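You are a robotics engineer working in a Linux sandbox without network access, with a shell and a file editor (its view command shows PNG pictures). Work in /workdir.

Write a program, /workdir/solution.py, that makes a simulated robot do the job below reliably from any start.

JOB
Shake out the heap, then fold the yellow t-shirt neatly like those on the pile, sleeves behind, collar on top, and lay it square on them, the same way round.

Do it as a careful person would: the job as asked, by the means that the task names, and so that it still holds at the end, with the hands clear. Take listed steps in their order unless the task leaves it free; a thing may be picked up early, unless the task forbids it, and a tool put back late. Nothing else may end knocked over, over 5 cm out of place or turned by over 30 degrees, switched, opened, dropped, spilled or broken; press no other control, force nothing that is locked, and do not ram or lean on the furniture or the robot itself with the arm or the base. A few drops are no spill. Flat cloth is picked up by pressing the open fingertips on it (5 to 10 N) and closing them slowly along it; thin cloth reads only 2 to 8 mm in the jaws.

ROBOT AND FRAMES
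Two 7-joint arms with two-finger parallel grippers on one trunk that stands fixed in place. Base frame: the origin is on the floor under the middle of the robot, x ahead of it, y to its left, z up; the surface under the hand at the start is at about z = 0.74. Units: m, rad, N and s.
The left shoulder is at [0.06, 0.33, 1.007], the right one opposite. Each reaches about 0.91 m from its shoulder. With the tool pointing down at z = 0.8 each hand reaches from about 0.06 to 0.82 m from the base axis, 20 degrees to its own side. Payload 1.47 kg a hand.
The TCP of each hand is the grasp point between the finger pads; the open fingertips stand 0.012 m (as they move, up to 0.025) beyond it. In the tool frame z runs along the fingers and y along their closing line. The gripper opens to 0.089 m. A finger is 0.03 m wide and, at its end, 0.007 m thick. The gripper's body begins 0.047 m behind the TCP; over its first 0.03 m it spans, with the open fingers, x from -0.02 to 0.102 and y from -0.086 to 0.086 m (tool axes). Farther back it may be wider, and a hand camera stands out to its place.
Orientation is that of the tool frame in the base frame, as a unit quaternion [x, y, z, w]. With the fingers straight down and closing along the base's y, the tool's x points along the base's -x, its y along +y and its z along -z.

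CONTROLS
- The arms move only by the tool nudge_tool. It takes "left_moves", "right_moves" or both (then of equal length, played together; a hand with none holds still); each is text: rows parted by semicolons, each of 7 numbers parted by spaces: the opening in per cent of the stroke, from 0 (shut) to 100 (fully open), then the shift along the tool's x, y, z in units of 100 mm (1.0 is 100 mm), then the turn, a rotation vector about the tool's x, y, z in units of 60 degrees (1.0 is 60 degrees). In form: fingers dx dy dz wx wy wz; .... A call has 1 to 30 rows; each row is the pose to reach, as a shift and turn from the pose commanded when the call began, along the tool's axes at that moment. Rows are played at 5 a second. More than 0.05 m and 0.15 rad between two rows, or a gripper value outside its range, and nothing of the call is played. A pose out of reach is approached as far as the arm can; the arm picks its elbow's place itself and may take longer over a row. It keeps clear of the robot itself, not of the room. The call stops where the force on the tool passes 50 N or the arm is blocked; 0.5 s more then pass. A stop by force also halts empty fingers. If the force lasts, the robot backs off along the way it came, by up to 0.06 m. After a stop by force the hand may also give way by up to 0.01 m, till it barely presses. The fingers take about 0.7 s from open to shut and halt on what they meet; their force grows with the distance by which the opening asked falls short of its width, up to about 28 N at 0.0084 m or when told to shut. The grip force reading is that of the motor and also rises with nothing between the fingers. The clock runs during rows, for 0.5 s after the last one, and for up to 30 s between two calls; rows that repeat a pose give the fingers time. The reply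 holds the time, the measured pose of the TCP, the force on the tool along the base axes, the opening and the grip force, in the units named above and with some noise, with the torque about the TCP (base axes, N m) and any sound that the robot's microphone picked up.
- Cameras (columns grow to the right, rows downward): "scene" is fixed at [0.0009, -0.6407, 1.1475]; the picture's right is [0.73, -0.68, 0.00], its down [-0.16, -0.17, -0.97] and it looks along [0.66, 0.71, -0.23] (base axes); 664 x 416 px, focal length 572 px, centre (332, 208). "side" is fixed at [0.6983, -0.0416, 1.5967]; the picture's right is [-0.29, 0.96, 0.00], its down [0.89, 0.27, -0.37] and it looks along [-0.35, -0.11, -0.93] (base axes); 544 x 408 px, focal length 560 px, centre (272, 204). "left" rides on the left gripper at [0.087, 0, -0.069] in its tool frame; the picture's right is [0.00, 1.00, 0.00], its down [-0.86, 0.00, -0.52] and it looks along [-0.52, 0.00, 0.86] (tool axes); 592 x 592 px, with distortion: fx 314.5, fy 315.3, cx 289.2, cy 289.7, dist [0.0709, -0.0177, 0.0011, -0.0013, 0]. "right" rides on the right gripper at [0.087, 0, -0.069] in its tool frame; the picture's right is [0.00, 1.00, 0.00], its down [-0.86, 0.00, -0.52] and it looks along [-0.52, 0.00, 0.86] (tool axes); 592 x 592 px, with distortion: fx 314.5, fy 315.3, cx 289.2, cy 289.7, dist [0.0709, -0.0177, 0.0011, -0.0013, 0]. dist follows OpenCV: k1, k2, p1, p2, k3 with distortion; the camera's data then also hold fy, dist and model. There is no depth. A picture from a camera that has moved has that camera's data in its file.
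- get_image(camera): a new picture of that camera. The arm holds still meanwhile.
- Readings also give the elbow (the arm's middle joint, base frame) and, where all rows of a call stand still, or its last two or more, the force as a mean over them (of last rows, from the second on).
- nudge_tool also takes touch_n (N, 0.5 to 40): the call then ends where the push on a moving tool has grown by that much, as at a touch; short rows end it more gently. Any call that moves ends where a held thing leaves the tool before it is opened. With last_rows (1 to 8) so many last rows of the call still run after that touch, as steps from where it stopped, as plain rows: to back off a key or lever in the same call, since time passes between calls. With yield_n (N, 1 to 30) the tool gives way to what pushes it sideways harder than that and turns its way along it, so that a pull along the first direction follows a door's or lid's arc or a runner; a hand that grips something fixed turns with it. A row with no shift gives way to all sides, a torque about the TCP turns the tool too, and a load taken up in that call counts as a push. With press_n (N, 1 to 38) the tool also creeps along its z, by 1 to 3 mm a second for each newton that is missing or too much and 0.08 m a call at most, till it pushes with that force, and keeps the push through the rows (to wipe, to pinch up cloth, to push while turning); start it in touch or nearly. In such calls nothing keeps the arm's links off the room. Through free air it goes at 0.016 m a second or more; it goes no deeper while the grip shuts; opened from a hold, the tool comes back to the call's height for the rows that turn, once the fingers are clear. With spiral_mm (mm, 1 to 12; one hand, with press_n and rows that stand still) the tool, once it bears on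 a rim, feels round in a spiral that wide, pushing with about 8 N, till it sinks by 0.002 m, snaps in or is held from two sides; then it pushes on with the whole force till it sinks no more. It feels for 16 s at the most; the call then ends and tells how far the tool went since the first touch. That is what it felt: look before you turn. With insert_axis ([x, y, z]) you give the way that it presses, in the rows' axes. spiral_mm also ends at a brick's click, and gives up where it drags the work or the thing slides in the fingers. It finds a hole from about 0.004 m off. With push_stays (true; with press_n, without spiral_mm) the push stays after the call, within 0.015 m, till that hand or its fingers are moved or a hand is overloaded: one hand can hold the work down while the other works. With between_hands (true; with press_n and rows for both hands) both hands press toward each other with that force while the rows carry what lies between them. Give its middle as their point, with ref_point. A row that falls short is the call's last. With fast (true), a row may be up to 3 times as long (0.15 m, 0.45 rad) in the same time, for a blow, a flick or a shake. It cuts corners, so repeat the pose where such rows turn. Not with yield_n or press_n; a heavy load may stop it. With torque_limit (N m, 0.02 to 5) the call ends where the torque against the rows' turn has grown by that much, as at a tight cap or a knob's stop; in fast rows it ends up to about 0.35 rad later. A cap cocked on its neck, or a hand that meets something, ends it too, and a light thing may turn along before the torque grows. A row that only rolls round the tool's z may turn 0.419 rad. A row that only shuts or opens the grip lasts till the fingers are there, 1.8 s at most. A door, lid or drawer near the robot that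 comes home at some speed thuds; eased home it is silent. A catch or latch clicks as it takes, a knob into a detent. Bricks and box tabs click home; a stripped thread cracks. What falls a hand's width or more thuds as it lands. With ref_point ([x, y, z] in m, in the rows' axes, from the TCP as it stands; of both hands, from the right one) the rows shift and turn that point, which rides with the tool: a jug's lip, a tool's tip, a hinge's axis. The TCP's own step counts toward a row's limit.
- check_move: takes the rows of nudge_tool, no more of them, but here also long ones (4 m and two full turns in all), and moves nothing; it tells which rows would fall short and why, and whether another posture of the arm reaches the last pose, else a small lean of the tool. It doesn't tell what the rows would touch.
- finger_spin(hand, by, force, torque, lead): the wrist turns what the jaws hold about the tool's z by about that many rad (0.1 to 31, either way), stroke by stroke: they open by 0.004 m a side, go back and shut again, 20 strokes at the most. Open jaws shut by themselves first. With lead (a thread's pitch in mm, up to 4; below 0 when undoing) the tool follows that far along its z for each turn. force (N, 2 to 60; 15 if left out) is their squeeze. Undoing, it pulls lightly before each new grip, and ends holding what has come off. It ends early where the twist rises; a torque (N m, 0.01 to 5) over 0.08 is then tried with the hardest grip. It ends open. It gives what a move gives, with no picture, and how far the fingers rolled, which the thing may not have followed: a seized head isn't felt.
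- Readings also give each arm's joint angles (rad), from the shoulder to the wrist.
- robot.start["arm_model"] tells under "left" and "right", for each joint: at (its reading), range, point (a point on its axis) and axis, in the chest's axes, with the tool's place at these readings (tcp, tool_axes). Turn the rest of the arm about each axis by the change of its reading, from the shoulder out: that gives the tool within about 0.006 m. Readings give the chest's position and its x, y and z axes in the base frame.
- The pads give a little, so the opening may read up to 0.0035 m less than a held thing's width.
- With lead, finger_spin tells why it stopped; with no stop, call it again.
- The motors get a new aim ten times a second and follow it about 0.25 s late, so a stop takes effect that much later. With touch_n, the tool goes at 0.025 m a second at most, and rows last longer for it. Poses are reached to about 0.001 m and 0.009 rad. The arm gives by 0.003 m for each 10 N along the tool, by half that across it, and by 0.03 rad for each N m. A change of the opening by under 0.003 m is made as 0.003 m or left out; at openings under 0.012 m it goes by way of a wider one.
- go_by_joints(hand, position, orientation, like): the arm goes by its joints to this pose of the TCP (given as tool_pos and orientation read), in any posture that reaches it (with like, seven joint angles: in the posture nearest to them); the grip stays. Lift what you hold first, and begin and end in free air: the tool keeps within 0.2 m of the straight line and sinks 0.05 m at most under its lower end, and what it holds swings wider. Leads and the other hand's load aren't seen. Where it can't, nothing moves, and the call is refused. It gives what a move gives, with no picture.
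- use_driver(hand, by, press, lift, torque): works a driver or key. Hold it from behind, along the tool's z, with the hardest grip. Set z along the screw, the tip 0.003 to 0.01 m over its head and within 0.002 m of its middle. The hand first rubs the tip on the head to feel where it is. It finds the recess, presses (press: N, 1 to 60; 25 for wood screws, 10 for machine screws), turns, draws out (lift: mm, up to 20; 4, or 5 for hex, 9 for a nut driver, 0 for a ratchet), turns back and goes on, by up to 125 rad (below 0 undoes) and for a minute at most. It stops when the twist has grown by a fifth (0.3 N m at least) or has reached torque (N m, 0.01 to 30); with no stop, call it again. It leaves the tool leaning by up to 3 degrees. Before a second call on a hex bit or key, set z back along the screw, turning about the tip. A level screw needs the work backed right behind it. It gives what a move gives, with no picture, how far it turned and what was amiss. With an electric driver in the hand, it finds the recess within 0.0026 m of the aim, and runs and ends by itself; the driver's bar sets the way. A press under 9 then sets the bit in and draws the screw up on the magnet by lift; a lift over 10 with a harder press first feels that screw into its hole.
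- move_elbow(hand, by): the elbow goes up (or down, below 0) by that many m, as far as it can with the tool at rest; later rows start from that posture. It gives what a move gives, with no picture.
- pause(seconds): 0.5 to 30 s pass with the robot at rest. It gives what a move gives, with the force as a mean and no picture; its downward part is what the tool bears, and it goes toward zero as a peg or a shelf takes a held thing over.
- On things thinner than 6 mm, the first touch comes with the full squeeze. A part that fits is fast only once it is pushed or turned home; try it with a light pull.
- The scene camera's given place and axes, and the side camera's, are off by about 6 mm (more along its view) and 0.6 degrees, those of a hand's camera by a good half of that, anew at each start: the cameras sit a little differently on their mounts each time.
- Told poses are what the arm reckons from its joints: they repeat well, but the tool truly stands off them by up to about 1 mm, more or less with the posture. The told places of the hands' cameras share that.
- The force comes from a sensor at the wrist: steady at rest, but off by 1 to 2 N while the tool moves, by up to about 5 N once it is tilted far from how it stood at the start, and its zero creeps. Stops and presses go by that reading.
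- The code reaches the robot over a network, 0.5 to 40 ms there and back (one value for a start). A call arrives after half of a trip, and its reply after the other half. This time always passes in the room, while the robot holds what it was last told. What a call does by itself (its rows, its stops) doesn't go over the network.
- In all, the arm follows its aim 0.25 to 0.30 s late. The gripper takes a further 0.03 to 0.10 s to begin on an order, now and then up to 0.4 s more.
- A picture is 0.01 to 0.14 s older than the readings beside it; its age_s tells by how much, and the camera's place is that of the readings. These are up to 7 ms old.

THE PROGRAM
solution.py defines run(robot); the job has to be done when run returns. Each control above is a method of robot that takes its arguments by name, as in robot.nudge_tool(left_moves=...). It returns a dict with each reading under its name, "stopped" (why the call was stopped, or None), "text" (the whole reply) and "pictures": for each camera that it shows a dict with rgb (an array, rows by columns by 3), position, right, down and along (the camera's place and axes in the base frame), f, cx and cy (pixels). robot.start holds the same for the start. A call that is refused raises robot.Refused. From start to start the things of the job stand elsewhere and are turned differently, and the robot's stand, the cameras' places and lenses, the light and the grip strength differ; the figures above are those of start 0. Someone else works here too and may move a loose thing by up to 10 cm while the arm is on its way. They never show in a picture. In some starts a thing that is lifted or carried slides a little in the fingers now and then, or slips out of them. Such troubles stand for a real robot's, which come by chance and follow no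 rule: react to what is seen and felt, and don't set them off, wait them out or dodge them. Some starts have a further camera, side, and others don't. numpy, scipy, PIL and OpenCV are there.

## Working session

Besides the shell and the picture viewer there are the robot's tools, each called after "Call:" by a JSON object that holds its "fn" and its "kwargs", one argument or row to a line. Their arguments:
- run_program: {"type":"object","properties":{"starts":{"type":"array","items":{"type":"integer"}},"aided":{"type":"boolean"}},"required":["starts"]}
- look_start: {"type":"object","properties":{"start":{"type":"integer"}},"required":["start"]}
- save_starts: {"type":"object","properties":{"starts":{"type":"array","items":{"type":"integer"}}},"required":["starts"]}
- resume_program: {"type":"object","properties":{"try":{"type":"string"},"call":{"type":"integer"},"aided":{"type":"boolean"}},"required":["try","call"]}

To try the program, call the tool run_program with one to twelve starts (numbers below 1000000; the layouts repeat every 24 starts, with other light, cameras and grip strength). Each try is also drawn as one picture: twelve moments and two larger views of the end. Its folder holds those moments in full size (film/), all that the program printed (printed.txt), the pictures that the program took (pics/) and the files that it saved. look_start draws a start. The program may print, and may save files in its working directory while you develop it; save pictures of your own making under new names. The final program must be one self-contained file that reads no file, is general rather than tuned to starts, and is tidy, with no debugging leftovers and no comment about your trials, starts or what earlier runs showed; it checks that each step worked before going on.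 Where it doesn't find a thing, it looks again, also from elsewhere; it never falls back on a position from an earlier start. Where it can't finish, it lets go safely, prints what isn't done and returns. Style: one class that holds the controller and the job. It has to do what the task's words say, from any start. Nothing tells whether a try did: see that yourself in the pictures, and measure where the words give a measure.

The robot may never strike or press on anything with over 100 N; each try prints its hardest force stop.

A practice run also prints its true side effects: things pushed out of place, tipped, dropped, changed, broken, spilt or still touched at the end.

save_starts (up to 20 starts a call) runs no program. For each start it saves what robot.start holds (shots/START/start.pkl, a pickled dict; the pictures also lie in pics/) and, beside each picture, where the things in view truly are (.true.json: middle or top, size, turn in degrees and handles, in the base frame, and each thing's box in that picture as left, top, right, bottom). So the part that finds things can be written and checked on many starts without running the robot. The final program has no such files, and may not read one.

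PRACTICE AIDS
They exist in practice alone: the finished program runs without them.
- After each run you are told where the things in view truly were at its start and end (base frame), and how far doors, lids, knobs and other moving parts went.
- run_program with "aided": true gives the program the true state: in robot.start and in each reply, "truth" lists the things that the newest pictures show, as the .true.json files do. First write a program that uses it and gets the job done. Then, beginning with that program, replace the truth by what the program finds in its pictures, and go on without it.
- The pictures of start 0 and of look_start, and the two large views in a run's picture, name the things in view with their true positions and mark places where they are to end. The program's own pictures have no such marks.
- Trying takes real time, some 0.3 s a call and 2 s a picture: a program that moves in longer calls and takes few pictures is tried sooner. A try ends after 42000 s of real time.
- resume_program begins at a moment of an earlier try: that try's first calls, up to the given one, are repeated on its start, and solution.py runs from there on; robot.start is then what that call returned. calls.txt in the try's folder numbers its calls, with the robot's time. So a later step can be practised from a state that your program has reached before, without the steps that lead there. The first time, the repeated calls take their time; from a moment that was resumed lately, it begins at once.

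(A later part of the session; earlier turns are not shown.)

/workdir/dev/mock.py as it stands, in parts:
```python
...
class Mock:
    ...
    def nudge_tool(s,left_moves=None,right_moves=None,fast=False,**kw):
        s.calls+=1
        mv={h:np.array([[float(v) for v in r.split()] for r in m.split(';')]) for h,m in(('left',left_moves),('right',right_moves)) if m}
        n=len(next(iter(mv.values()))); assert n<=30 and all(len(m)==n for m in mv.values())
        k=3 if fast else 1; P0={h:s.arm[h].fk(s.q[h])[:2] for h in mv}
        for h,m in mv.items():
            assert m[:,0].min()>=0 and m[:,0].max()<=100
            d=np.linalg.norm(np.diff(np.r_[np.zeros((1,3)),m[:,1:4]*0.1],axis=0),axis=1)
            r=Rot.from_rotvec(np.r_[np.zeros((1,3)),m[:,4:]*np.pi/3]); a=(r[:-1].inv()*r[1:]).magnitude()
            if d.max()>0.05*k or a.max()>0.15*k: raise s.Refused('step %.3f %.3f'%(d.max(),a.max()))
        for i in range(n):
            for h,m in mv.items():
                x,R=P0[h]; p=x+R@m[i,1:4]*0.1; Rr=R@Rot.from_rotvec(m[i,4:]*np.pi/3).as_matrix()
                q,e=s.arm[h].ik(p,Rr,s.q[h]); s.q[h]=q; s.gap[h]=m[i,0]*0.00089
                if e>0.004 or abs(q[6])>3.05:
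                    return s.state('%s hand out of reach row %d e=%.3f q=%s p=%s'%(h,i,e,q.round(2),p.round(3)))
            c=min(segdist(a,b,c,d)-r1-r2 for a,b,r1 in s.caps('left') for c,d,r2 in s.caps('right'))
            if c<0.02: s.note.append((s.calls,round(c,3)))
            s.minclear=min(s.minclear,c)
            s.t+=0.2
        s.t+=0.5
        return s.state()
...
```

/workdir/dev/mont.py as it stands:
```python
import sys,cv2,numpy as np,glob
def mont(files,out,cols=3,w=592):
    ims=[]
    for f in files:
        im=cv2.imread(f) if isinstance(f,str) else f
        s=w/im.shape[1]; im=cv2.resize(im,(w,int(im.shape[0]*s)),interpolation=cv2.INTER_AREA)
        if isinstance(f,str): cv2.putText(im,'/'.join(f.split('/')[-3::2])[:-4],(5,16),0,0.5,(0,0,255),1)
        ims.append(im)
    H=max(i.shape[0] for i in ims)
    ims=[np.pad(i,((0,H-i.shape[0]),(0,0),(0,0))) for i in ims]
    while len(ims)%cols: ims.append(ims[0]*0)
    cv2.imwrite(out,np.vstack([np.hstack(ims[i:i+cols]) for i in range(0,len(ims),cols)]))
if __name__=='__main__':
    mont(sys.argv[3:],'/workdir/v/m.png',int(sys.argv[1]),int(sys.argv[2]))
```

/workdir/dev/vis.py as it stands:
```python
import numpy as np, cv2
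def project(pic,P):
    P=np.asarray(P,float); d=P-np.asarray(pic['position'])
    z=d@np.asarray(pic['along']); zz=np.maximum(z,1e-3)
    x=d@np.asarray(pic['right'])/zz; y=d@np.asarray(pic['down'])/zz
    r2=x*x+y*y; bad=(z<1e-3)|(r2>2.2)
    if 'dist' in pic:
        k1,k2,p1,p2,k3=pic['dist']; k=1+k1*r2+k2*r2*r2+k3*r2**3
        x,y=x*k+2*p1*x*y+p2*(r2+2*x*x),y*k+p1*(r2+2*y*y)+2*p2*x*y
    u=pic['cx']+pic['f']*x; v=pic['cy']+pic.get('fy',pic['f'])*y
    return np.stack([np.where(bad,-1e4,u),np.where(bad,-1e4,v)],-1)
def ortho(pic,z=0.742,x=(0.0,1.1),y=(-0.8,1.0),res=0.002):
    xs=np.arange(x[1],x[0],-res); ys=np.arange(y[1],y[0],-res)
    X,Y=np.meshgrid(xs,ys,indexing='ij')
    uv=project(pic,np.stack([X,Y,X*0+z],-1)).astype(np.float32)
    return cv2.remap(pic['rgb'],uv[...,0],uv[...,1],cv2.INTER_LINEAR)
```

View /workdir/v/m.png

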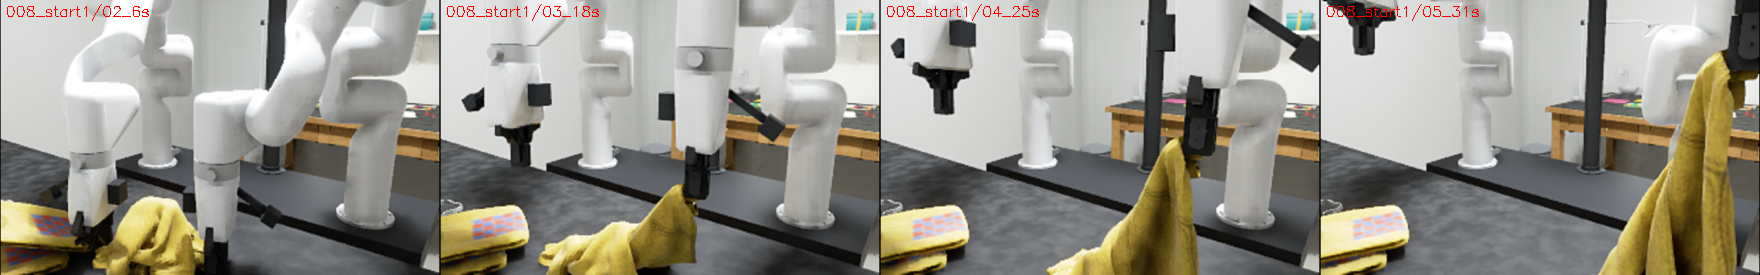

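```bash
cd /workdir; python3 - <<'E'
import pickle,numpy as np
from scipy.spatial.transform import Rotation as Rot
for s in [0,1,2,3,9,12,16]:
    d=pickle.load(open(f'shots/{s}/start.pkl','rb'))
    for h in ('left','right'):
        p=d['pictures'][h]; R=Rot.from_quat(d[h+'_orientation'])
        print(s,h,p['rgb'].shape,p['f'],p['cx'],p['cy'],R.inv().apply(p['position']-np.array(d[h+'_tool_pos'])).round(3),R.inv().apply(p['along']).round(3),np.round(d[h+'_joint angles'],1))
E
mkdir -p src; cat > src/head.py <<'E'
"""Shake out a t-shirt, fold it like those on the pile and lay it square on them."""
import itertools

import cv2
import numpy as np
from scipy.spatial.transform import Rotation

HANDS = ('left', 'right')
SIDE = {'left': 1.0, 'right': -1.0}
SHOULDER = {'left': np.array([0.06, 0.33, 1.007]), 'right': np.array([0.06, -0.33, 1.007])}
UP = np.array([0.0, 0.0, 1.0])
TABLE = 0.74
TIP = 0.0245            # from the TCP to the ends of the nearly shut fingers
WRIST = 0.272           # from the fingertips back to the wrist
WRIST_OFFSET = 0.076    # the wrist joint stands this far beside the tool's axis
ARM = 0.635             # the greatest distance from shoulder to wrist that is used
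CELL = 0.002            # plan views: the size of a cell and the corner of cell (0, 0)
ORIGIN = np.array([0.0, -1.0])
GRID = (560, 1000)


class ShirtFolder:
    """Controller and job.

    A hand's pose is an array [x, y, z, yaw, lean x, lean y, opening]: the place of the
    fingertips, the bearing (rad) of the side that carries the camera, the way and the angle
    by which the fingers lean from straight down, and the opening in per cent.
    """

    def __init__(self, robot):
        self.robot = robot
        self.reading = robot.start
        self.aim = {}
        for hand in HANDS:
            gap = self.reading[hand + '_finger_gap']
            self.aim[hand] = self.measured(hand, 0.0 if gap < 0.012 else min(100.0, gap / 0.00088))

E
cat > src/motion.py <<'E'
    # ---- geometry ----

    @staticmethod
    def heading(angle):
        return np.array([np.cos(angle), np.sin(angle)])

    @staticmethod
    def bearing(vector):
        return float(np.arctan2(vector[1], vector[0]))

    @staticmethod
    def unit(vector):
        return np.asarray(vector, float) / max(np.linalg.norm(vector), 1e-9)

    @staticmethod
    def across(vector):
        """The vector turned a quarter to the left."""
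        return np.array([-vector[1], vector[0]])

    @staticmethod
    def wrap(angle):
        return (angle + np.pi) % (2 * np.pi) - np.pi

    @staticmethod
    def attitude(pose):
        return (Rotation.from_rotvec([pose[5], -pose[4], 0.0]) * Rotation.from_rotvec(UP * pose[3])
                * Rotation.from_quat([1, 0, 0, 0]))

    def outward(self, hand, place):
        return self.unit(np.asarray(place[:2]) - SHOULDER[hand][:2])

    def stretch(self, hand, pose):
        """The distance from shoulder to wrist at this pose."""
        angle = np.hypot(pose[4], pose[5])
        fingers = np.r_[np.sinc(angle / np.pi) * pose[4:6], -np.cos(angle)]
        span = pose[:3] - WRIST * fingers - SHOULDER[hand]
        along = span @ fingers
        return np.hypot(along, np.linalg.norm(span - along * fingers) - WRIST_OFFSET)

    def within_reach(self, hand, pose):
        """The pose, leaning outward by as much more as the arm needs to get there."""
        pose = pose.copy()
        for _ in range(170):
            if self.stretch(hand, pose) <= ARM:
                break
            pose[4:6] += 0.008 * self.outward(hand, pose)
        return pose

    def pose(self, hand, place, z, yaw=None, lean=(0.0, 0.0), opening=None):
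        """A pose with its yaw on the branch that the last joint can take."""
        if yaw is None:
            yaw = self.aim[hand][3]
        else:
            out = self.bearing(self.outward(hand, place))
            yaw = out + self.wrap(yaw - out)
        if opening is None:
            opening = self.aim[hand][6]
        return np.array([place[0], place[1], z, yaw, lean[0], lean[1], opening], float)

    def measured(self, hand, opening):
        turn = Rotation.from_quat(self.reading[hand + '_orientation'])
        fingers = turn.apply(UP)
        tip = np.array(self.reading[hand + '_tool_pos']) + TIP * fingers
        lean = self.unit(fingers[:2]) * np.arccos(np.clip(-fingers[2], -1, 1))
        camera = (Rotation.from_rotvec([-lean[1], lean[0], 0.0]) * turn).apply([1, 0, 0])
        rough = self.bearing(self.outward(hand, tip)) + SIDE[hand] * self.reading[hand + '_joint angles'][6]
        return np.r_[tip, rough + self.wrap(self.bearing(camera) - rough), lean, opening]

    # ---- motion ----

    def play(self, rows, **options):
        """Play a list of poses for each hand; False where the robot did not get through."""
        count = len(next(iter(rows.values())))
        done = 0
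        while done < count:
            turns = [max(abs(poses[i][3] - self.aim[hand][3]) for hand, poses in rows.items())
                     for i in range(done, min(done + 30, count))]
            end = done + max(1, len(list(itertools.takewhile(lambda turn: turn < 2.8, turns))))
            moves = {hand + '_moves': self.spell(hand, poses[done:end]) for hand, poses in rows.items()}
            self.reading = self.robot.nudge_tool(**moves, **options)
            cut = bool(self.reading['stopped']) or 'short by' in self.reading['text']
            for hand, poses in rows.items():
                seen = self.measured(hand, poses[end - 1][6])
                settled = np.linalg.norm(seen[:3] - poses[end - 1][:3]) < 0.0025
                self.aim[hand] = seen if cut or settled or 'press_n' in options else poses[end - 1].copy()
            if cut:
                return False
            done = end
        return True

    def spell(self, hand, poses):
        """Poses as rows of nudge_tool."""
        start = self.attitude(self.aim[hand])
        origin = self.aim[hand][:3] - start.apply(UP * TIP)
        rows = []
        for pose in poses:
            turn = self.attitude(pose)
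            shift = start.inv().apply(pose[:3] - turn.apply(UP * TIP) - origin) / 0.1
            twist = (start.inv() * turn).as_rotvec() / (np.pi / 3)
            rows.append(' '.join(f'{value:.4f}' for value in (np.clip(pose[6], 0, 100), *shift, *twist)))
        return '; '.join(rows)

    def move(self, ways, speed=0.22, **options):
        """Move the hands together through their waypoints, at a speed in m/s."""
        fast = speed > 0.24
        turn_step = 0.4 if fast else 0.135
        ways = {hand: [way] if isinstance(way, np.ndarray) else way for hand, way in ways.items()}
        last = {hand: self.aim[hand] for hand in ways}
        rows = {hand: [] for hand in ways}
        for index in range(max(len(way) for way in ways.values())):
            goal = {hand: self.within_reach(hand, way[min(index, len(way) - 1)]) for hand, way in ways.items()}
            for count in itertools.count(1):
                leg = {hand: [self.within_reach(hand, pose) for pose in np.linspace(last[hand], goal[hand], count + 1)[1:]]
                       for hand in ways}
                excess = max(self.longest_step([last[hand]] + leg[hand], speed / 5, turn_step) for hand in ways)
                if excess <= 1:
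                    break
            for hand in ways:
                rows[hand] += leg[hand]
            last = goal
        return self.play(rows, **({'fast': True} if fast else {}), **options)

    def longest_step(self, poses, shift, turn):
        """The longest step between these poses, as a share of what is allowed."""
        poses = np.array(poses)
        steps = np.diff(poses, axis=0)
        turns = np.linalg.norm(steps[:, 3:6], axis=1) + 0.4 * np.linalg.norm(poses[1:, 4:6], axis=1) * np.minimum(
            np.abs(steps[:, 3]), np.linalg.norm(steps[:, 4:6], axis=1))
        return max(np.linalg.norm(steps[:, :3], axis=1).max() / shift, turns.max() / turn)

    def shifted(self, hand, shift=(0.0, 0.0, 0.0), opening=None):
        pose = self.aim[hand].copy()
        pose[:3] += shift
        if opening is not None:
            pose[6] = opening
        return pose

    def viewpoint(self, hand, place, height=1.33, lean=0.28):
        """The pose that has the hand's camera over a place, with the fingers out of the way."""
        pose = self.pose(hand, place, height, 0.0, (lean, 0.0), 100.0)
        pose[:3] -= self.attitude(pose).apply([0.087, 0.0, -0.069 - TIP])
        return pose

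E
cat > src/tail.py <<'E'


def run(robot):
    ShirtFolder(robot).work()
E
cat > dev/devbase.py <<'E'

import pickle, time, sys, traceback
LOG=open('log.txt','a')
def print(*a,**k):
    LOG.write('  print: '+' '.join(map(str,a))+'\n'); LOG.flush()
def f3(v): return '['+' '.join('%.3f'%x for x in np.ravel(v))+']'
class Spy:
    def __init__(s,robot):
        s.r=robot; s.start=robot.start; s.Refused=robot.Refused; s.n=0; s.t=robot.start.get('t',0); s.t0=time.time(); s.last=robot.start; s.truth=robot.start.get('truth'); s.tag=''
    def log(s,*a): LOG.write('[%d %.1f|%.0f] '%(s.n,s.t,time.time()-s.t0)+' '.join(map(str,a))+'\n'); LOG.flush()
    def note(s,name,r,kw):
        s.n+=1; s.t=r.get('t',s.t); s.last=r
        hs=[h for h in HANDS if kw.get(h+'_moves')] or HANDS
        s.log('  .',name[:5],len((kw.get('left_moves') or kw.get('right_moves') or '').split(';')),{k:v for k,v in kw.items() if 'moves' not in k} or '',
              *['%s%s F%s g%.4f/%.0f'%(h[0].upper(),f3(r[h+'_tool_pos']),r[h+'_force'],r[h+'_finger_gap'],r[h+'_grip_force']) for h in hs])
        for l in r['text'].split('\n'):
            if not l.startswith(('left_','right_','t:','chest','left joints','right joints')): s.log('  >>',l[:230])
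        return r
    def nudge_tool(s,**kw): return s.note('nudge',s.r.nudge_tool(**kw),kw)
    def pause(s,**kw): return s.note('pause',s.r.pause(**kw),kw)
    def __getattr__(s,name):
        return lambda **kw: s.note(name,getattr(s.r,name)(**kw),kw)
    def get_image(s,camera):
        r=s.r.get_image(camera=camera); s.n+=1; s.truth=r.get('truth')
        t=[q for q in s.truth or [] if 'painting' in q['name']]
        s.log('  pic',camera,s.tag,*([f3(t[0]['own_corners']),f3(t[0]['neck']),t[0]['lies_open'],t[0]['top_z']] if t else []))
        p={k:v for k,v in r['pictures'][camera].items() if k!='rgb'}
        pickle.dump({'pic':p,'cam':camera,'tag':s.tag,'n':s.n,'jpg':cv2.imencode('.png',r['pictures'][camera]['rgb'])[1],'state':{k:v for k,v in s.last.items() if k not in('pictures','arm_model')},'truth':s.truth},open('shot_%03d_%s_%s.pkl'%(s.n,camera,s.tag),'wb'))
        return r
def run(robot):
    spy=Spy(robot)
    try: Dev(spy).work()
    except Exception as e:
        traceback.print_exc(file=LOG); sys.stdout.write('ERR '+repr(e)[:200]+'\n')
    spy.log('end'); LOG.flush()
E
cat > dev/e4.py <<'E'
class Dev(ShirtFolder):
    def work(s):
        s.move({h:s.viewpoint(h,(0.5,SIDE[h]*0.24),1.33,0.42) for h in HANDS},speed=0.6)
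        s.robot.tag='over'
        for h in HANDS: s.robot.get_image(camera=h)
E
cat > dev/build.sh <<'E'
#!/bin/bash
cd /workdir
parts="src/head.py src/motion.py"
for p in see job; do [ -f src/$p.py ] && parts="$parts src/$p.py"; done
if [ -z "$1" ]; then cat $parts src/tail.py > solution.py; else cat $parts dev/devbase.py dev/$1.py > solution.py; fi
python3 -m py_compile solution.py
E
chmod +x dev/build.sh; dev/build.sh e4; cat > dev/t3.py <<'E'
import os,sys; from mock import *
os.makedirs('/tmp/mock',exist_ok=True); os.chdir('/tmp/mock'); os.system('rm -f log.txt *.pkl')
g={}; exec(open('/workdir/solution.py').read(),g)
Mock.get_image=lambda s,camera:{'pictures':{camera:{'rgb':np.zeros((4,4,3),np.uint8)}}}
for n in range(24):
    m=Mock(n); g['run'](m); print(n,round(m.t,1),round(m.minclear,3),m.note[:3],end='; ')
os.system('grep ">>" log.txt')
E
sed -i "s/out of reach row %d/out of reach, short by: row %d/" dev/mock.py; cd dev; python3 t3.py
```

```text
0 left (592, 592, 3) 314.5 289.2 289.7 [ 0.087  0.001 -0.069] [-0.518 -0.001  0.856] [ 0.7 -0.2 -0.   2.   0.   1.4 -2.5]
0 right (592, 592, 3) 314.5 289.2 289.7 [ 0.085 -0.001 -0.069] [-0.516 -0.001  0.856] [ 1.2 -0.6 -1.1  2.1 -0.5  1.3 -2.8]
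1 left (592, 592, 3) 314.5 289.2 289.7 [ 0.086  0.001 -0.069] [-0.518 -0.     0.855] [-0.9 -0.5  0.8  2.2  0.4  1.3  2.8]
1 right (592, 592, 3) 314.5 289.2 289.7 [ 0.087 -0.002 -0.069] [-0.518  0.     0.856] [ 0.8 -0.3 -0.2  2.1 -0.1  1.4 -2.5]
2 left (592, 592, 3) 314.5 289.2 289.7 [ 0.086 -0.001 -0.069] [-0.517  0.001  0.856] [-0.5 -0.3  0.1  2.2  0.   1.2  2.7]
2 right (592, 592, 3) 314.5 289.2 289.7 [ 0.088  0.    -0.068] [-0.518  0.     0.856] [ 0.7  0.   0.1  1.6 -0.   1.5 -2.3]
3 left (592, 592, 3) 314.5 289.2 289.7 [ 0.087  0.001 -0.07 ] [-0.517  0.002  0.856] [ 1.4 -0.9 -0.7  2.1 -0.6  1.8 -2.3]
3 right (592, 592, 3) 314.5 289.2 289.7 [ 0.085 -0.001 -0.067] [-0.518  0.001  0.856] [ 1.  -0.3 -0.3  2.  -0.1  1.5 -2.4]
9 left (592, 592, 3) 314.5 289.2 289.7 [ 0.086  0.    -0.069] [-0.517  0.001  0.856] [ 1.1 -0.4 -0.4  2.  -0.1  1.4 -2.4]
9 right (592, 592, 3) 314.5 289.2 289.7 [ 0.088 -0.    -0.069] [-0.517 -0.     0.856] [ 1.4 -0.5 -0.8  2.1 -0.4  1.4 -2.4]
12 left (592, 592, 3) 314.5 289.2 289.7 [ 0.088 -0.001 -0.069] [-0.517 -0.001  0.856] [ 0.5  0.1  0.2  1.9 -0.   1.2 -2.5]
12 right (592, 592, 3) 314.5 289.2 289.7 [ 0.087  0.002 -0.069] [-0.517 -0.003  0.856] [-1.4 -0.4  0.9  2.1  0.3  1.3  2.5]
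16 left (592, 592, 3) 314.5 289.2 289.7 [ 0.088  0.001 -0.069] [-0.517 -0.002  0.856] [ 1.3 -0.5 -0.7  2.1 -0.3  1.4 -2.5]
16 right (592, 592, 3) 314.5 289.2 289.7 [ 0.085  0.001 -0.069] [-0.516 -0.001  0.856] [ 1.1 -0.4 -0.7  2.2 -0.3  1.3 -2.5]
0 2.8 0.252 []; 1 2.8 0.269 []; 2 2.8 0.31 []; 3 2.8 0.219 []; 4 2.8 0.229 []; 5 2.8 0.227 []; 6 2.8 0.233 []; 7 2.8 0.201 []; 8 2.8 0.234 []; 9 2.8 0.171 []; 10 2.8 0.31 []; 11 2.8 0.197 []; 12 2.8 0.31 []; 13 2.8 0.207 []; 14 2.8 0.253 []; 15 2.8 0.243 []; 16 2.8 0.223 []; 17 2.8 0.211 []; 18 2.8 0.192 []; 19 2.8 0.219 []; 20 2.8 0.198 []; 21 2.8 0.161 []; 22 2.8 0.191 []; 23 2.8 0.232 []; 
```

Call:
{"fn": "run_program", "kwargs": {
  "starts": [0,1,2,3,5,8,9,12,13,14,16,20],
  "aided": true
}}

```text
start 0: the program ran to its end; ended at 3 s after 4 calls; force stops 0; side effects: none; picture: runs/009_start0/film.png
truly, at the start (base frame, m): yellow painting t-shirt middle [0.581, -0.052, 0.772], its own corners (two of the hem, then the upper outer ends) [[0.66, -0.063, 0.741], [0.587, -0.057, 0.741], [0.551, 0.054, 0.741], [0.621, -0.138, 0.741]], the middle of its top edge [0.503, -0.015, 0.745], 21% lying open; folded yellow t-shirt middle [0.646, -0.321, 0.771], turned -99.0 degrees; folded yellow t-shirt middle [0.656, -0.324, 0.75], turned -101.0 degrees; white wavy ring middle [0.59, -0.567, 0.745], turned -38.0 degrees; white wavy ring middle [0.71, -0.567, 0.745], turned -83.0 degrees; orange wavy ring middle [0.59, -0.692, 0.745], turned -97.0 degrees
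truly, at the end (base frame, m): yellow painting t-shirt middle [0.581, -0.052, 0.772], its own corners (two of the hem, then the upper outer ends) [[0.66, -0.063, 0.741], [0.587, -0.057, 0.741], [0.551, 0.054, 0.741], [0.621, -0.138, 0.741]], the middle of its top edge [0.503, -0.015, 0.745], 21% lying open

start 1: the program ran to its end; ended at 3 s after 4 calls; force stops 0; side effects: none; picture: runs/009_start1/film.png
truly, at the start (base frame, m): yellow painting t-shirt middle [0.463, 0.067, 0.772], its own corners (two of the hem, then the upper outer ends) [[0.542, 0.062, 0.741], [0.469, 0.063, 0.741], [0.426, 0.172, 0.741], [0.508, -0.016, 0.741]], the middle of its top edge [0.382, 0.1, 0.745], 21% lying open; folded yellow t-shirt middle [0.613, -0.133, 0.771], turned -107.0 degrees; folded yellow t-shirt middle [0.623, -0.132, 0.75], turned -109.0 degrees; white wavy ring middle [0.54, -0.367, 0.745], turned -38.0 degrees
truly, at the end (base frame, m): yellow painting t-shirt middle [0.463, 0.067, 0.772], its own corners (two of the hem, then the upper outer ends) [[0.542, 0.062, 0.741], [0.469, 0.063, 0.741], [0.426, 0.172, 0.741], [0.508, -0.016, 0.741]], the middle of its top edge [0.382, 0.1, 0.745], 21% lying open

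start 2: the program ran to its end; ended at 3 s after 4 calls; force stops 0; side effects: none; picture: runs/009_start2/film.png
truly, at the start (base frame, m): yellow painting t-shirt middle [0.519, 0.293, 0.772], its own corners (two of the hem, then the upper outer ends) [[0.594, 0.268, 0.741], [0.524, 0.287, 0.741], [0.508, 0.403, 0.741], [0.542, 0.201, 0.741]], the middle of its top edge [0.449, 0.344, 0.745], 21% lying open; folded yellow t-shirt middle [0.654, 0.011, 0.771], turned -114.0 degrees; folded yellow t-shirt middle [0.664, 0.016, 0.75], turned -116.0 degrees
truly, at the end (base frame, m): yellow painting t-shirt middle [0.519, 0.293, 0.772], its own corners (two of the hem, then the upper outer ends) [[0.594, 0.268, 0.741], [0.524, 0.287, 0.741], [0.508, 0.403, 0.741], [0.542, 0.201, 0.741]], the middle of its top edge [0.449, 0.344, 0.745], 21% lying open

start 3: the program ran to its end; ended at 3 s after 4 calls; force stops 0; side effects: none; picture: runs/009_start3/film.png
truly, at the start (base frame, m): yellow painting t-shirt middle [0.518, 0.137, 0.772], its own corners (two of the hem, then the upper outer ends) [[0.593, 0.109, 0.741], [0.523, 0.131, 0.741], [0.513, 0.247, 0.741], [0.538, 0.044, 0.741]], the middle of its top edge [0.451, 0.191, 0.745], 20% lying open; folded yellow t-shirt middle [0.655, -0.157, 0.771], turned -93.0 degrees
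truly, at the end (base frame, m): yellow painting t-shirt middle [0.518, 0.137, 0.772], its own corners (two of the hem, then the upper outer ends) [[0.593, 0.109, 0.741], [0.523, 0.131, 0.741], [0.513, 0.247, 0.741], [0.538, 0.044, 0.741]], the middle of its top edge [0.451, 0.191, 0.745], 20% lying open

start 5: the program ran to its end; ended at 3 s after 4 calls; force stops 0; side effects: none; picture: runs/009_start5/film.png
truly, at the start (base frame, m): yellow painting t-shirt middle [0.483, 0.07, 0.772], its own corners (two of the hem, then the upper outer ends) [[0.562, 0.063, 0.741], [0.489, 0.066, 0.741], [0.448, 0.175, 0.741], [0.526, -0.014, 0.741]], the middle of its top edge [0.403, 0.105, 0.745], 21% lying open; folded yellow t-shirt middle [0.713, -0.182, 0.771], turned -107.0 degrees; folded yellow t-shirt middle [0.723, -0.18, 0.75], turned -110.0 degrees; white wavy ring middle [0.54, -0.417, 0.745], turned -38.0 degrees
truly, at the end (base frame, m): yellow painting t-shirt middle [0.483, 0.07, 0.772], its own corners (two of the hem, then the upper outer ends) [[0.562, 0.063, 0.741], [0.489, 0.066, 0.741], [0.448, 0.175, 0.741], [0.526, -0.014, 0.741]], the middle of its top edge [0.403, 0.105, 0.745], 21% lying open

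start 8: the program ran to its end; ended at 3 s after 4 calls; force stops 0; side effects: none; picture: runs/009_start8/film.png
truly, at the start (base frame, m): yellow painting t-shirt middle [0.565, 0.36, 0.772], its own corners (two of the hem, then the upper outer ends) [[0.643, 0.376, 0.741], [0.572, 0.357, 0.741], [0.502, 0.45, 0.741], [0.631, 0.291, 0.741]], the middle of its top edge [0.479, 0.37, 0.745], 20% lying open; folded yellow t-shirt middle [0.538, 0.064, 0.771], turned -69.0 degrees; folded yellow t-shirt middle [0.546, 0.073, 0.75], turned -72.0 degrees; white wavy ring middle [0.59, -0.167, 0.745], turned -38.0 degrees
truly, at the end (base frame, m): yellow painting t-shirt middle [0.565, 0.36, 0.772], its own corners (two of the hem, then the upper outer ends) [[0.643, 0.376, 0.741], [0.572, 0.357, 0.741], [0.502, 0.45, 0.741], [0.631, 0.291, 0.741]], the middle of its top edge [0.479, 0.37, 0.745], 20% lying open

start 9: the program ran to its end; ended at 3 s after 4 calls; force stops 0; side effects: none; picture: runs/009_start9/film.png
truly, at the start (base frame, m): yellow painting t-shirt middle [0.579, -0.049, 0.772], its own corners (two of the hem, then the upper outer ends) [[0.655, -0.027, 0.741], [0.586, -0.051, 0.741], [0.509, 0.037, 0.741], [0.65, -0.112, 0.741]], the middle of its top edge [0.493, -0.045, 0.745], 20% lying open; folded yellow t-shirt middle [0.559, -0.308, 0.771], turned -75.0 degrees; folded yellow t-shirt middle [0.569, -0.295, 0.75], turned -78.0 degrees
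truly, at the end (base frame, m): yellow painting t-shirt middle [0.579, -0.049, 0.772], its own corners (two of the hem, then the upper outer ends) [[0.655, -0.027, 0.741], [0.586, -0.051, 0.741], [0.509, 0.037, 0.741], [0.65, -0.112, 0.741]], the middle of its top edge [0.493, -0.045, 0.745], 20% lying open

start 12: the program ran to its end; ended at 4 s after 4 calls; force stops 0; side effects: none; picture: runs/009_start12/film.png
truly, at the start (base frame, m): yellow painting t-shirt middle [0.63, -0.202, 0.772], its own corners (two of the hem, then the upper outer ends) [[0.706, -0.224, 0.741], [0.635, -0.207, 0.741], [0.617, -0.092, 0.741], [0.656, -0.293, 0.741]], the middle of its top edge [0.559, -0.152, 0.745], 20% lying open; folded yellow t-shirt middle [0.642, -0.446, 0.771], turned -73.0 degrees; folded yellow t-shirt middle [0.651, -0.435, 0.75], turned -75.0 degrees; white wavy ring middle [0.59, -0.667, 0.745], turned -38.0 degrees; white wavy ring middle [0.71, -0.667, 0.745], turned -83.0 degrees
truly, at the end (base frame, m): yellow painting t-shirt middle [0.63, -0.202, 0.772], its own corners (two of the hem, then the upper outer ends) [[0.706, -0.224, 0.741], [0.635, -0.207, 0.741], [0.617, -0.092, 0.741], [0.656, -0.293, 0.741]], the middle of its top edge [0.559, -0.152, 0.745], 20% lying open

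start 13: the program ran to its end; ended at 3 s after 4 calls; force stops 0; side effects: none; picture: runs/009_start13/film.png
truly, at the start (base frame, m): yellow painting t-shirt middle [0.56, -0.118, 0.772], its own corners (two of the hem, then the upper outer ends) [[0.637, -0.099, 0.741], [0.567, -0.121, 0.741], [0.493, -0.031, 0.741], [0.628, -0.184, 0.741]], the middle of its top edge [0.473, -0.112, 0.745], 20% lying open; folded yellow t-shirt middle [0.592, -0.341, 0.771], turned -105.0 degrees; folded yellow t-shirt middle [0.601, -0.34, 0.75], turned -107.0 degrees
truly, at the end (base frame, m): yellow painting t-shirt middle [0.56, -0.118, 0.772], its own corners (two of the hem, then the upper outer ends) [[0.637, -0.099, 0.741], [0.567, -0.121, 0.741], [0.493, -0.031, 0.741], [0.628, -0.184, 0.741]], the middle of its top edge [0.473, -0.112, 0.745], 20% lying open

start 14: the program ran to its end; ended at 3 s after 4 calls; force stops 0; side effects: none; picture: runs/009_start14/film.png
truly, at the start (base frame, m): yellow painting t-shirt middle [0.596, 0.123, 0.772], its own corners (two of the hem, then the upper outer ends) [[0.671, 0.098, 0.741], [0.601, 0.117, 0.741], [0.586, 0.233, 0.741], [0.618, 0.031, 0.741]], the middle of its top edge [0.526, 0.174, 0.745], 21% lying open
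truly, at the end (base frame, m): yellow painting t-shirt middle [0.596, 0.123, 0.772], its own corners (two of the hem, then the upper outer ends) [[0.671, 0.098, 0.741], [0.601, 0.117, 0.741], [0.586, 0.233, 0.741], [0.618, 0.031, 0.741]], the middle of its top edge [0.526, 0.174, 0.745], 21% lying open

start 16: the program ran to its end; ended at 3 s after 4 calls; force stops 0; side effects: none; picture: runs/009_start16/film.png
truly, at the start (base frame, m): yellow painting t-shirt middle [0.587, -0.023, 0.772], its own corners (two of the hem, then the upper outer ends) [[0.658, 0.013, 0.741], [0.595, -0.023, 0.741], [0.502, 0.049, 0.741], [0.668, -0.071, 0.741]], the middle of its top edge [0.501, -0.035, 0.745], 20% lying open; folded yellow t-shirt middle [0.58, -0.237, 0.771], turned -72.0 degrees; folded yellow t-shirt middle [0.589, -0.226, 0.75], turned -75.0 degrees; white wavy ring middle [0.59, -0.467, 0.745], turned -38.0 degrees
truly, at the end (base frame, m): yellow painting t-shirt middle [0.587, -0.023, 0.772], its own corners (two of the hem, then the upper outer ends) [[0.658, 0.013, 0.741], [0.595, -0.023, 0.741], [0.502, 0.049, 0.741], [0.668, -0.071, 0.741]], the middle of its top edge [0.501, -0.035, 0.745], 20% lying open

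start 20: the program ran to its end; ended at 3 s after 4 calls; force stops 0; side effects: none; picture: runs/009_start20/film.png
truly, at the start (base frame, m): yellow painting t-shirt middle [0.472, 0.014, 0.772], its own corners (two of the hem, then the upper outer ends) [[0.55, 0.028, 0.741], [0.479, 0.011, 0.741], [0.411, 0.106, 0.741], [0.536, -0.056, 0.741]], the middle of its top edge [0.386, 0.026, 0.745], 20% lying open; folded yellow t-shirt middle [0.544, -0.257, 0.771], turned -123.0 degrees; folded yellow t-shirt middle [0.552, -0.255, 0.75], turned -126.0 degrees; white wavy ring middle [0.54, -0.467, 0.745], turned -38.0 degrees
truly, at the end (base frame, m): yellow painting t-shirt middle [0.472, 0.014, 0.772], its own corners (two of the hem, then the upper outer ends) [[0.55, 0.028, 0.741], [0.479, 0.011, 0.741], [0.411, 0.106, 0.741], [0.536, -0.056, 0.741]], the middle of its top edge [0.386, 0.026, 0.745], 20% lying open
```

```bash
cd /workdir; grep -h ">>" runs/009*/log.txt; cat runs/009_start0/log.txt
cat > dev/sv.py <<'E'
import sys,glob,pickle; sys.path.insert(0,'/workdir/dev')
from vis import *; from mont import mont
def load(f):
    d=pickle.load(open(f,'rb'))
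    if 'jpg' in d: d['pic']['rgb']=cv2.imdecode(d['jpg'],1)
    return d
def view(f,half=0.33,res=0.0011,z=0.745,c=None):
    d=load(f); t=[t for t in d.get('truth') or [] if 'painting' in t['name']]
    if c is None:
        if t: c=t[0]['centre']
        else:
            p=d['pic']; a=np.array(p['along'])-0.28*np.array(p['down']); c=np.array(p['position'])+a*(z-p['position'][2])/a[2]
    o=ortho(d['pic'],z,(c[0]-half,c[0]+half),(c[1]-half,c[1]+half),res)[:,:,::-1].copy()
    if t:
        for i,p in enumerate(t[0]['own_corners']+[t[0]['neck']]):
            cv2.circle(o,(int((c[1]+half-p[1])/res),int((c[0]+half-p[0])/res)),2,(255,0,0),-1)
    cv2.putText(o,f.split('/')[-2].replace('start','')+' '+f.split('/')[-1][5:-4],(5,14),0,0.45,(0,0,255),1)
    return o
if __name__=='__main__':
    mont([view(f,float(sys.argv[3]),float(sys.argv[3])*2/int(sys.argv[2])) for f in sys.argv[4:]],'/workdir/v/m.png',int(sys.argv[1]),int(sys.argv[2]))
E
python3 dev/mont.py 4 400 runs/009_start{0,8,12,14}/pics/00[23]_*.png
```

```text
[1 2.4|6]   . nudge 8 {'fast': True} L[0.441 0.222 1.213] F[-0.3, 0.1, -0.1] g0.0888/0 R[0.451 -0.253 1.207] F[1.1, 0.5, -0.8] g0.0888/0
[2 3.3|7]   . nudge 1 {'fast': True} L[0.449 0.239 1.232] F[-0.1, 0.6, 0.1] g0.0888/0 R[0.449 -0.240 1.232] F[0.9, 0.8, -0.3] g0.0888/0
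[3 3.3|8]   pic left over [0.660 -0.063 0.741 0.587 -0.057 0.741 0.551 0.054 0.741 0.621 -0.138 0.741] [0.503 -0.015 0.745] 0.21 0.851
[4 3.3|9]   pic right over [0.660 -0.063 0.741 0.587 -0.057 0.741 0.551 0.054 0.741 0.621 -0.138 0.741] [0.503 -0.015 0.745] 0.21 0.851
[4 3.3|9] end
```

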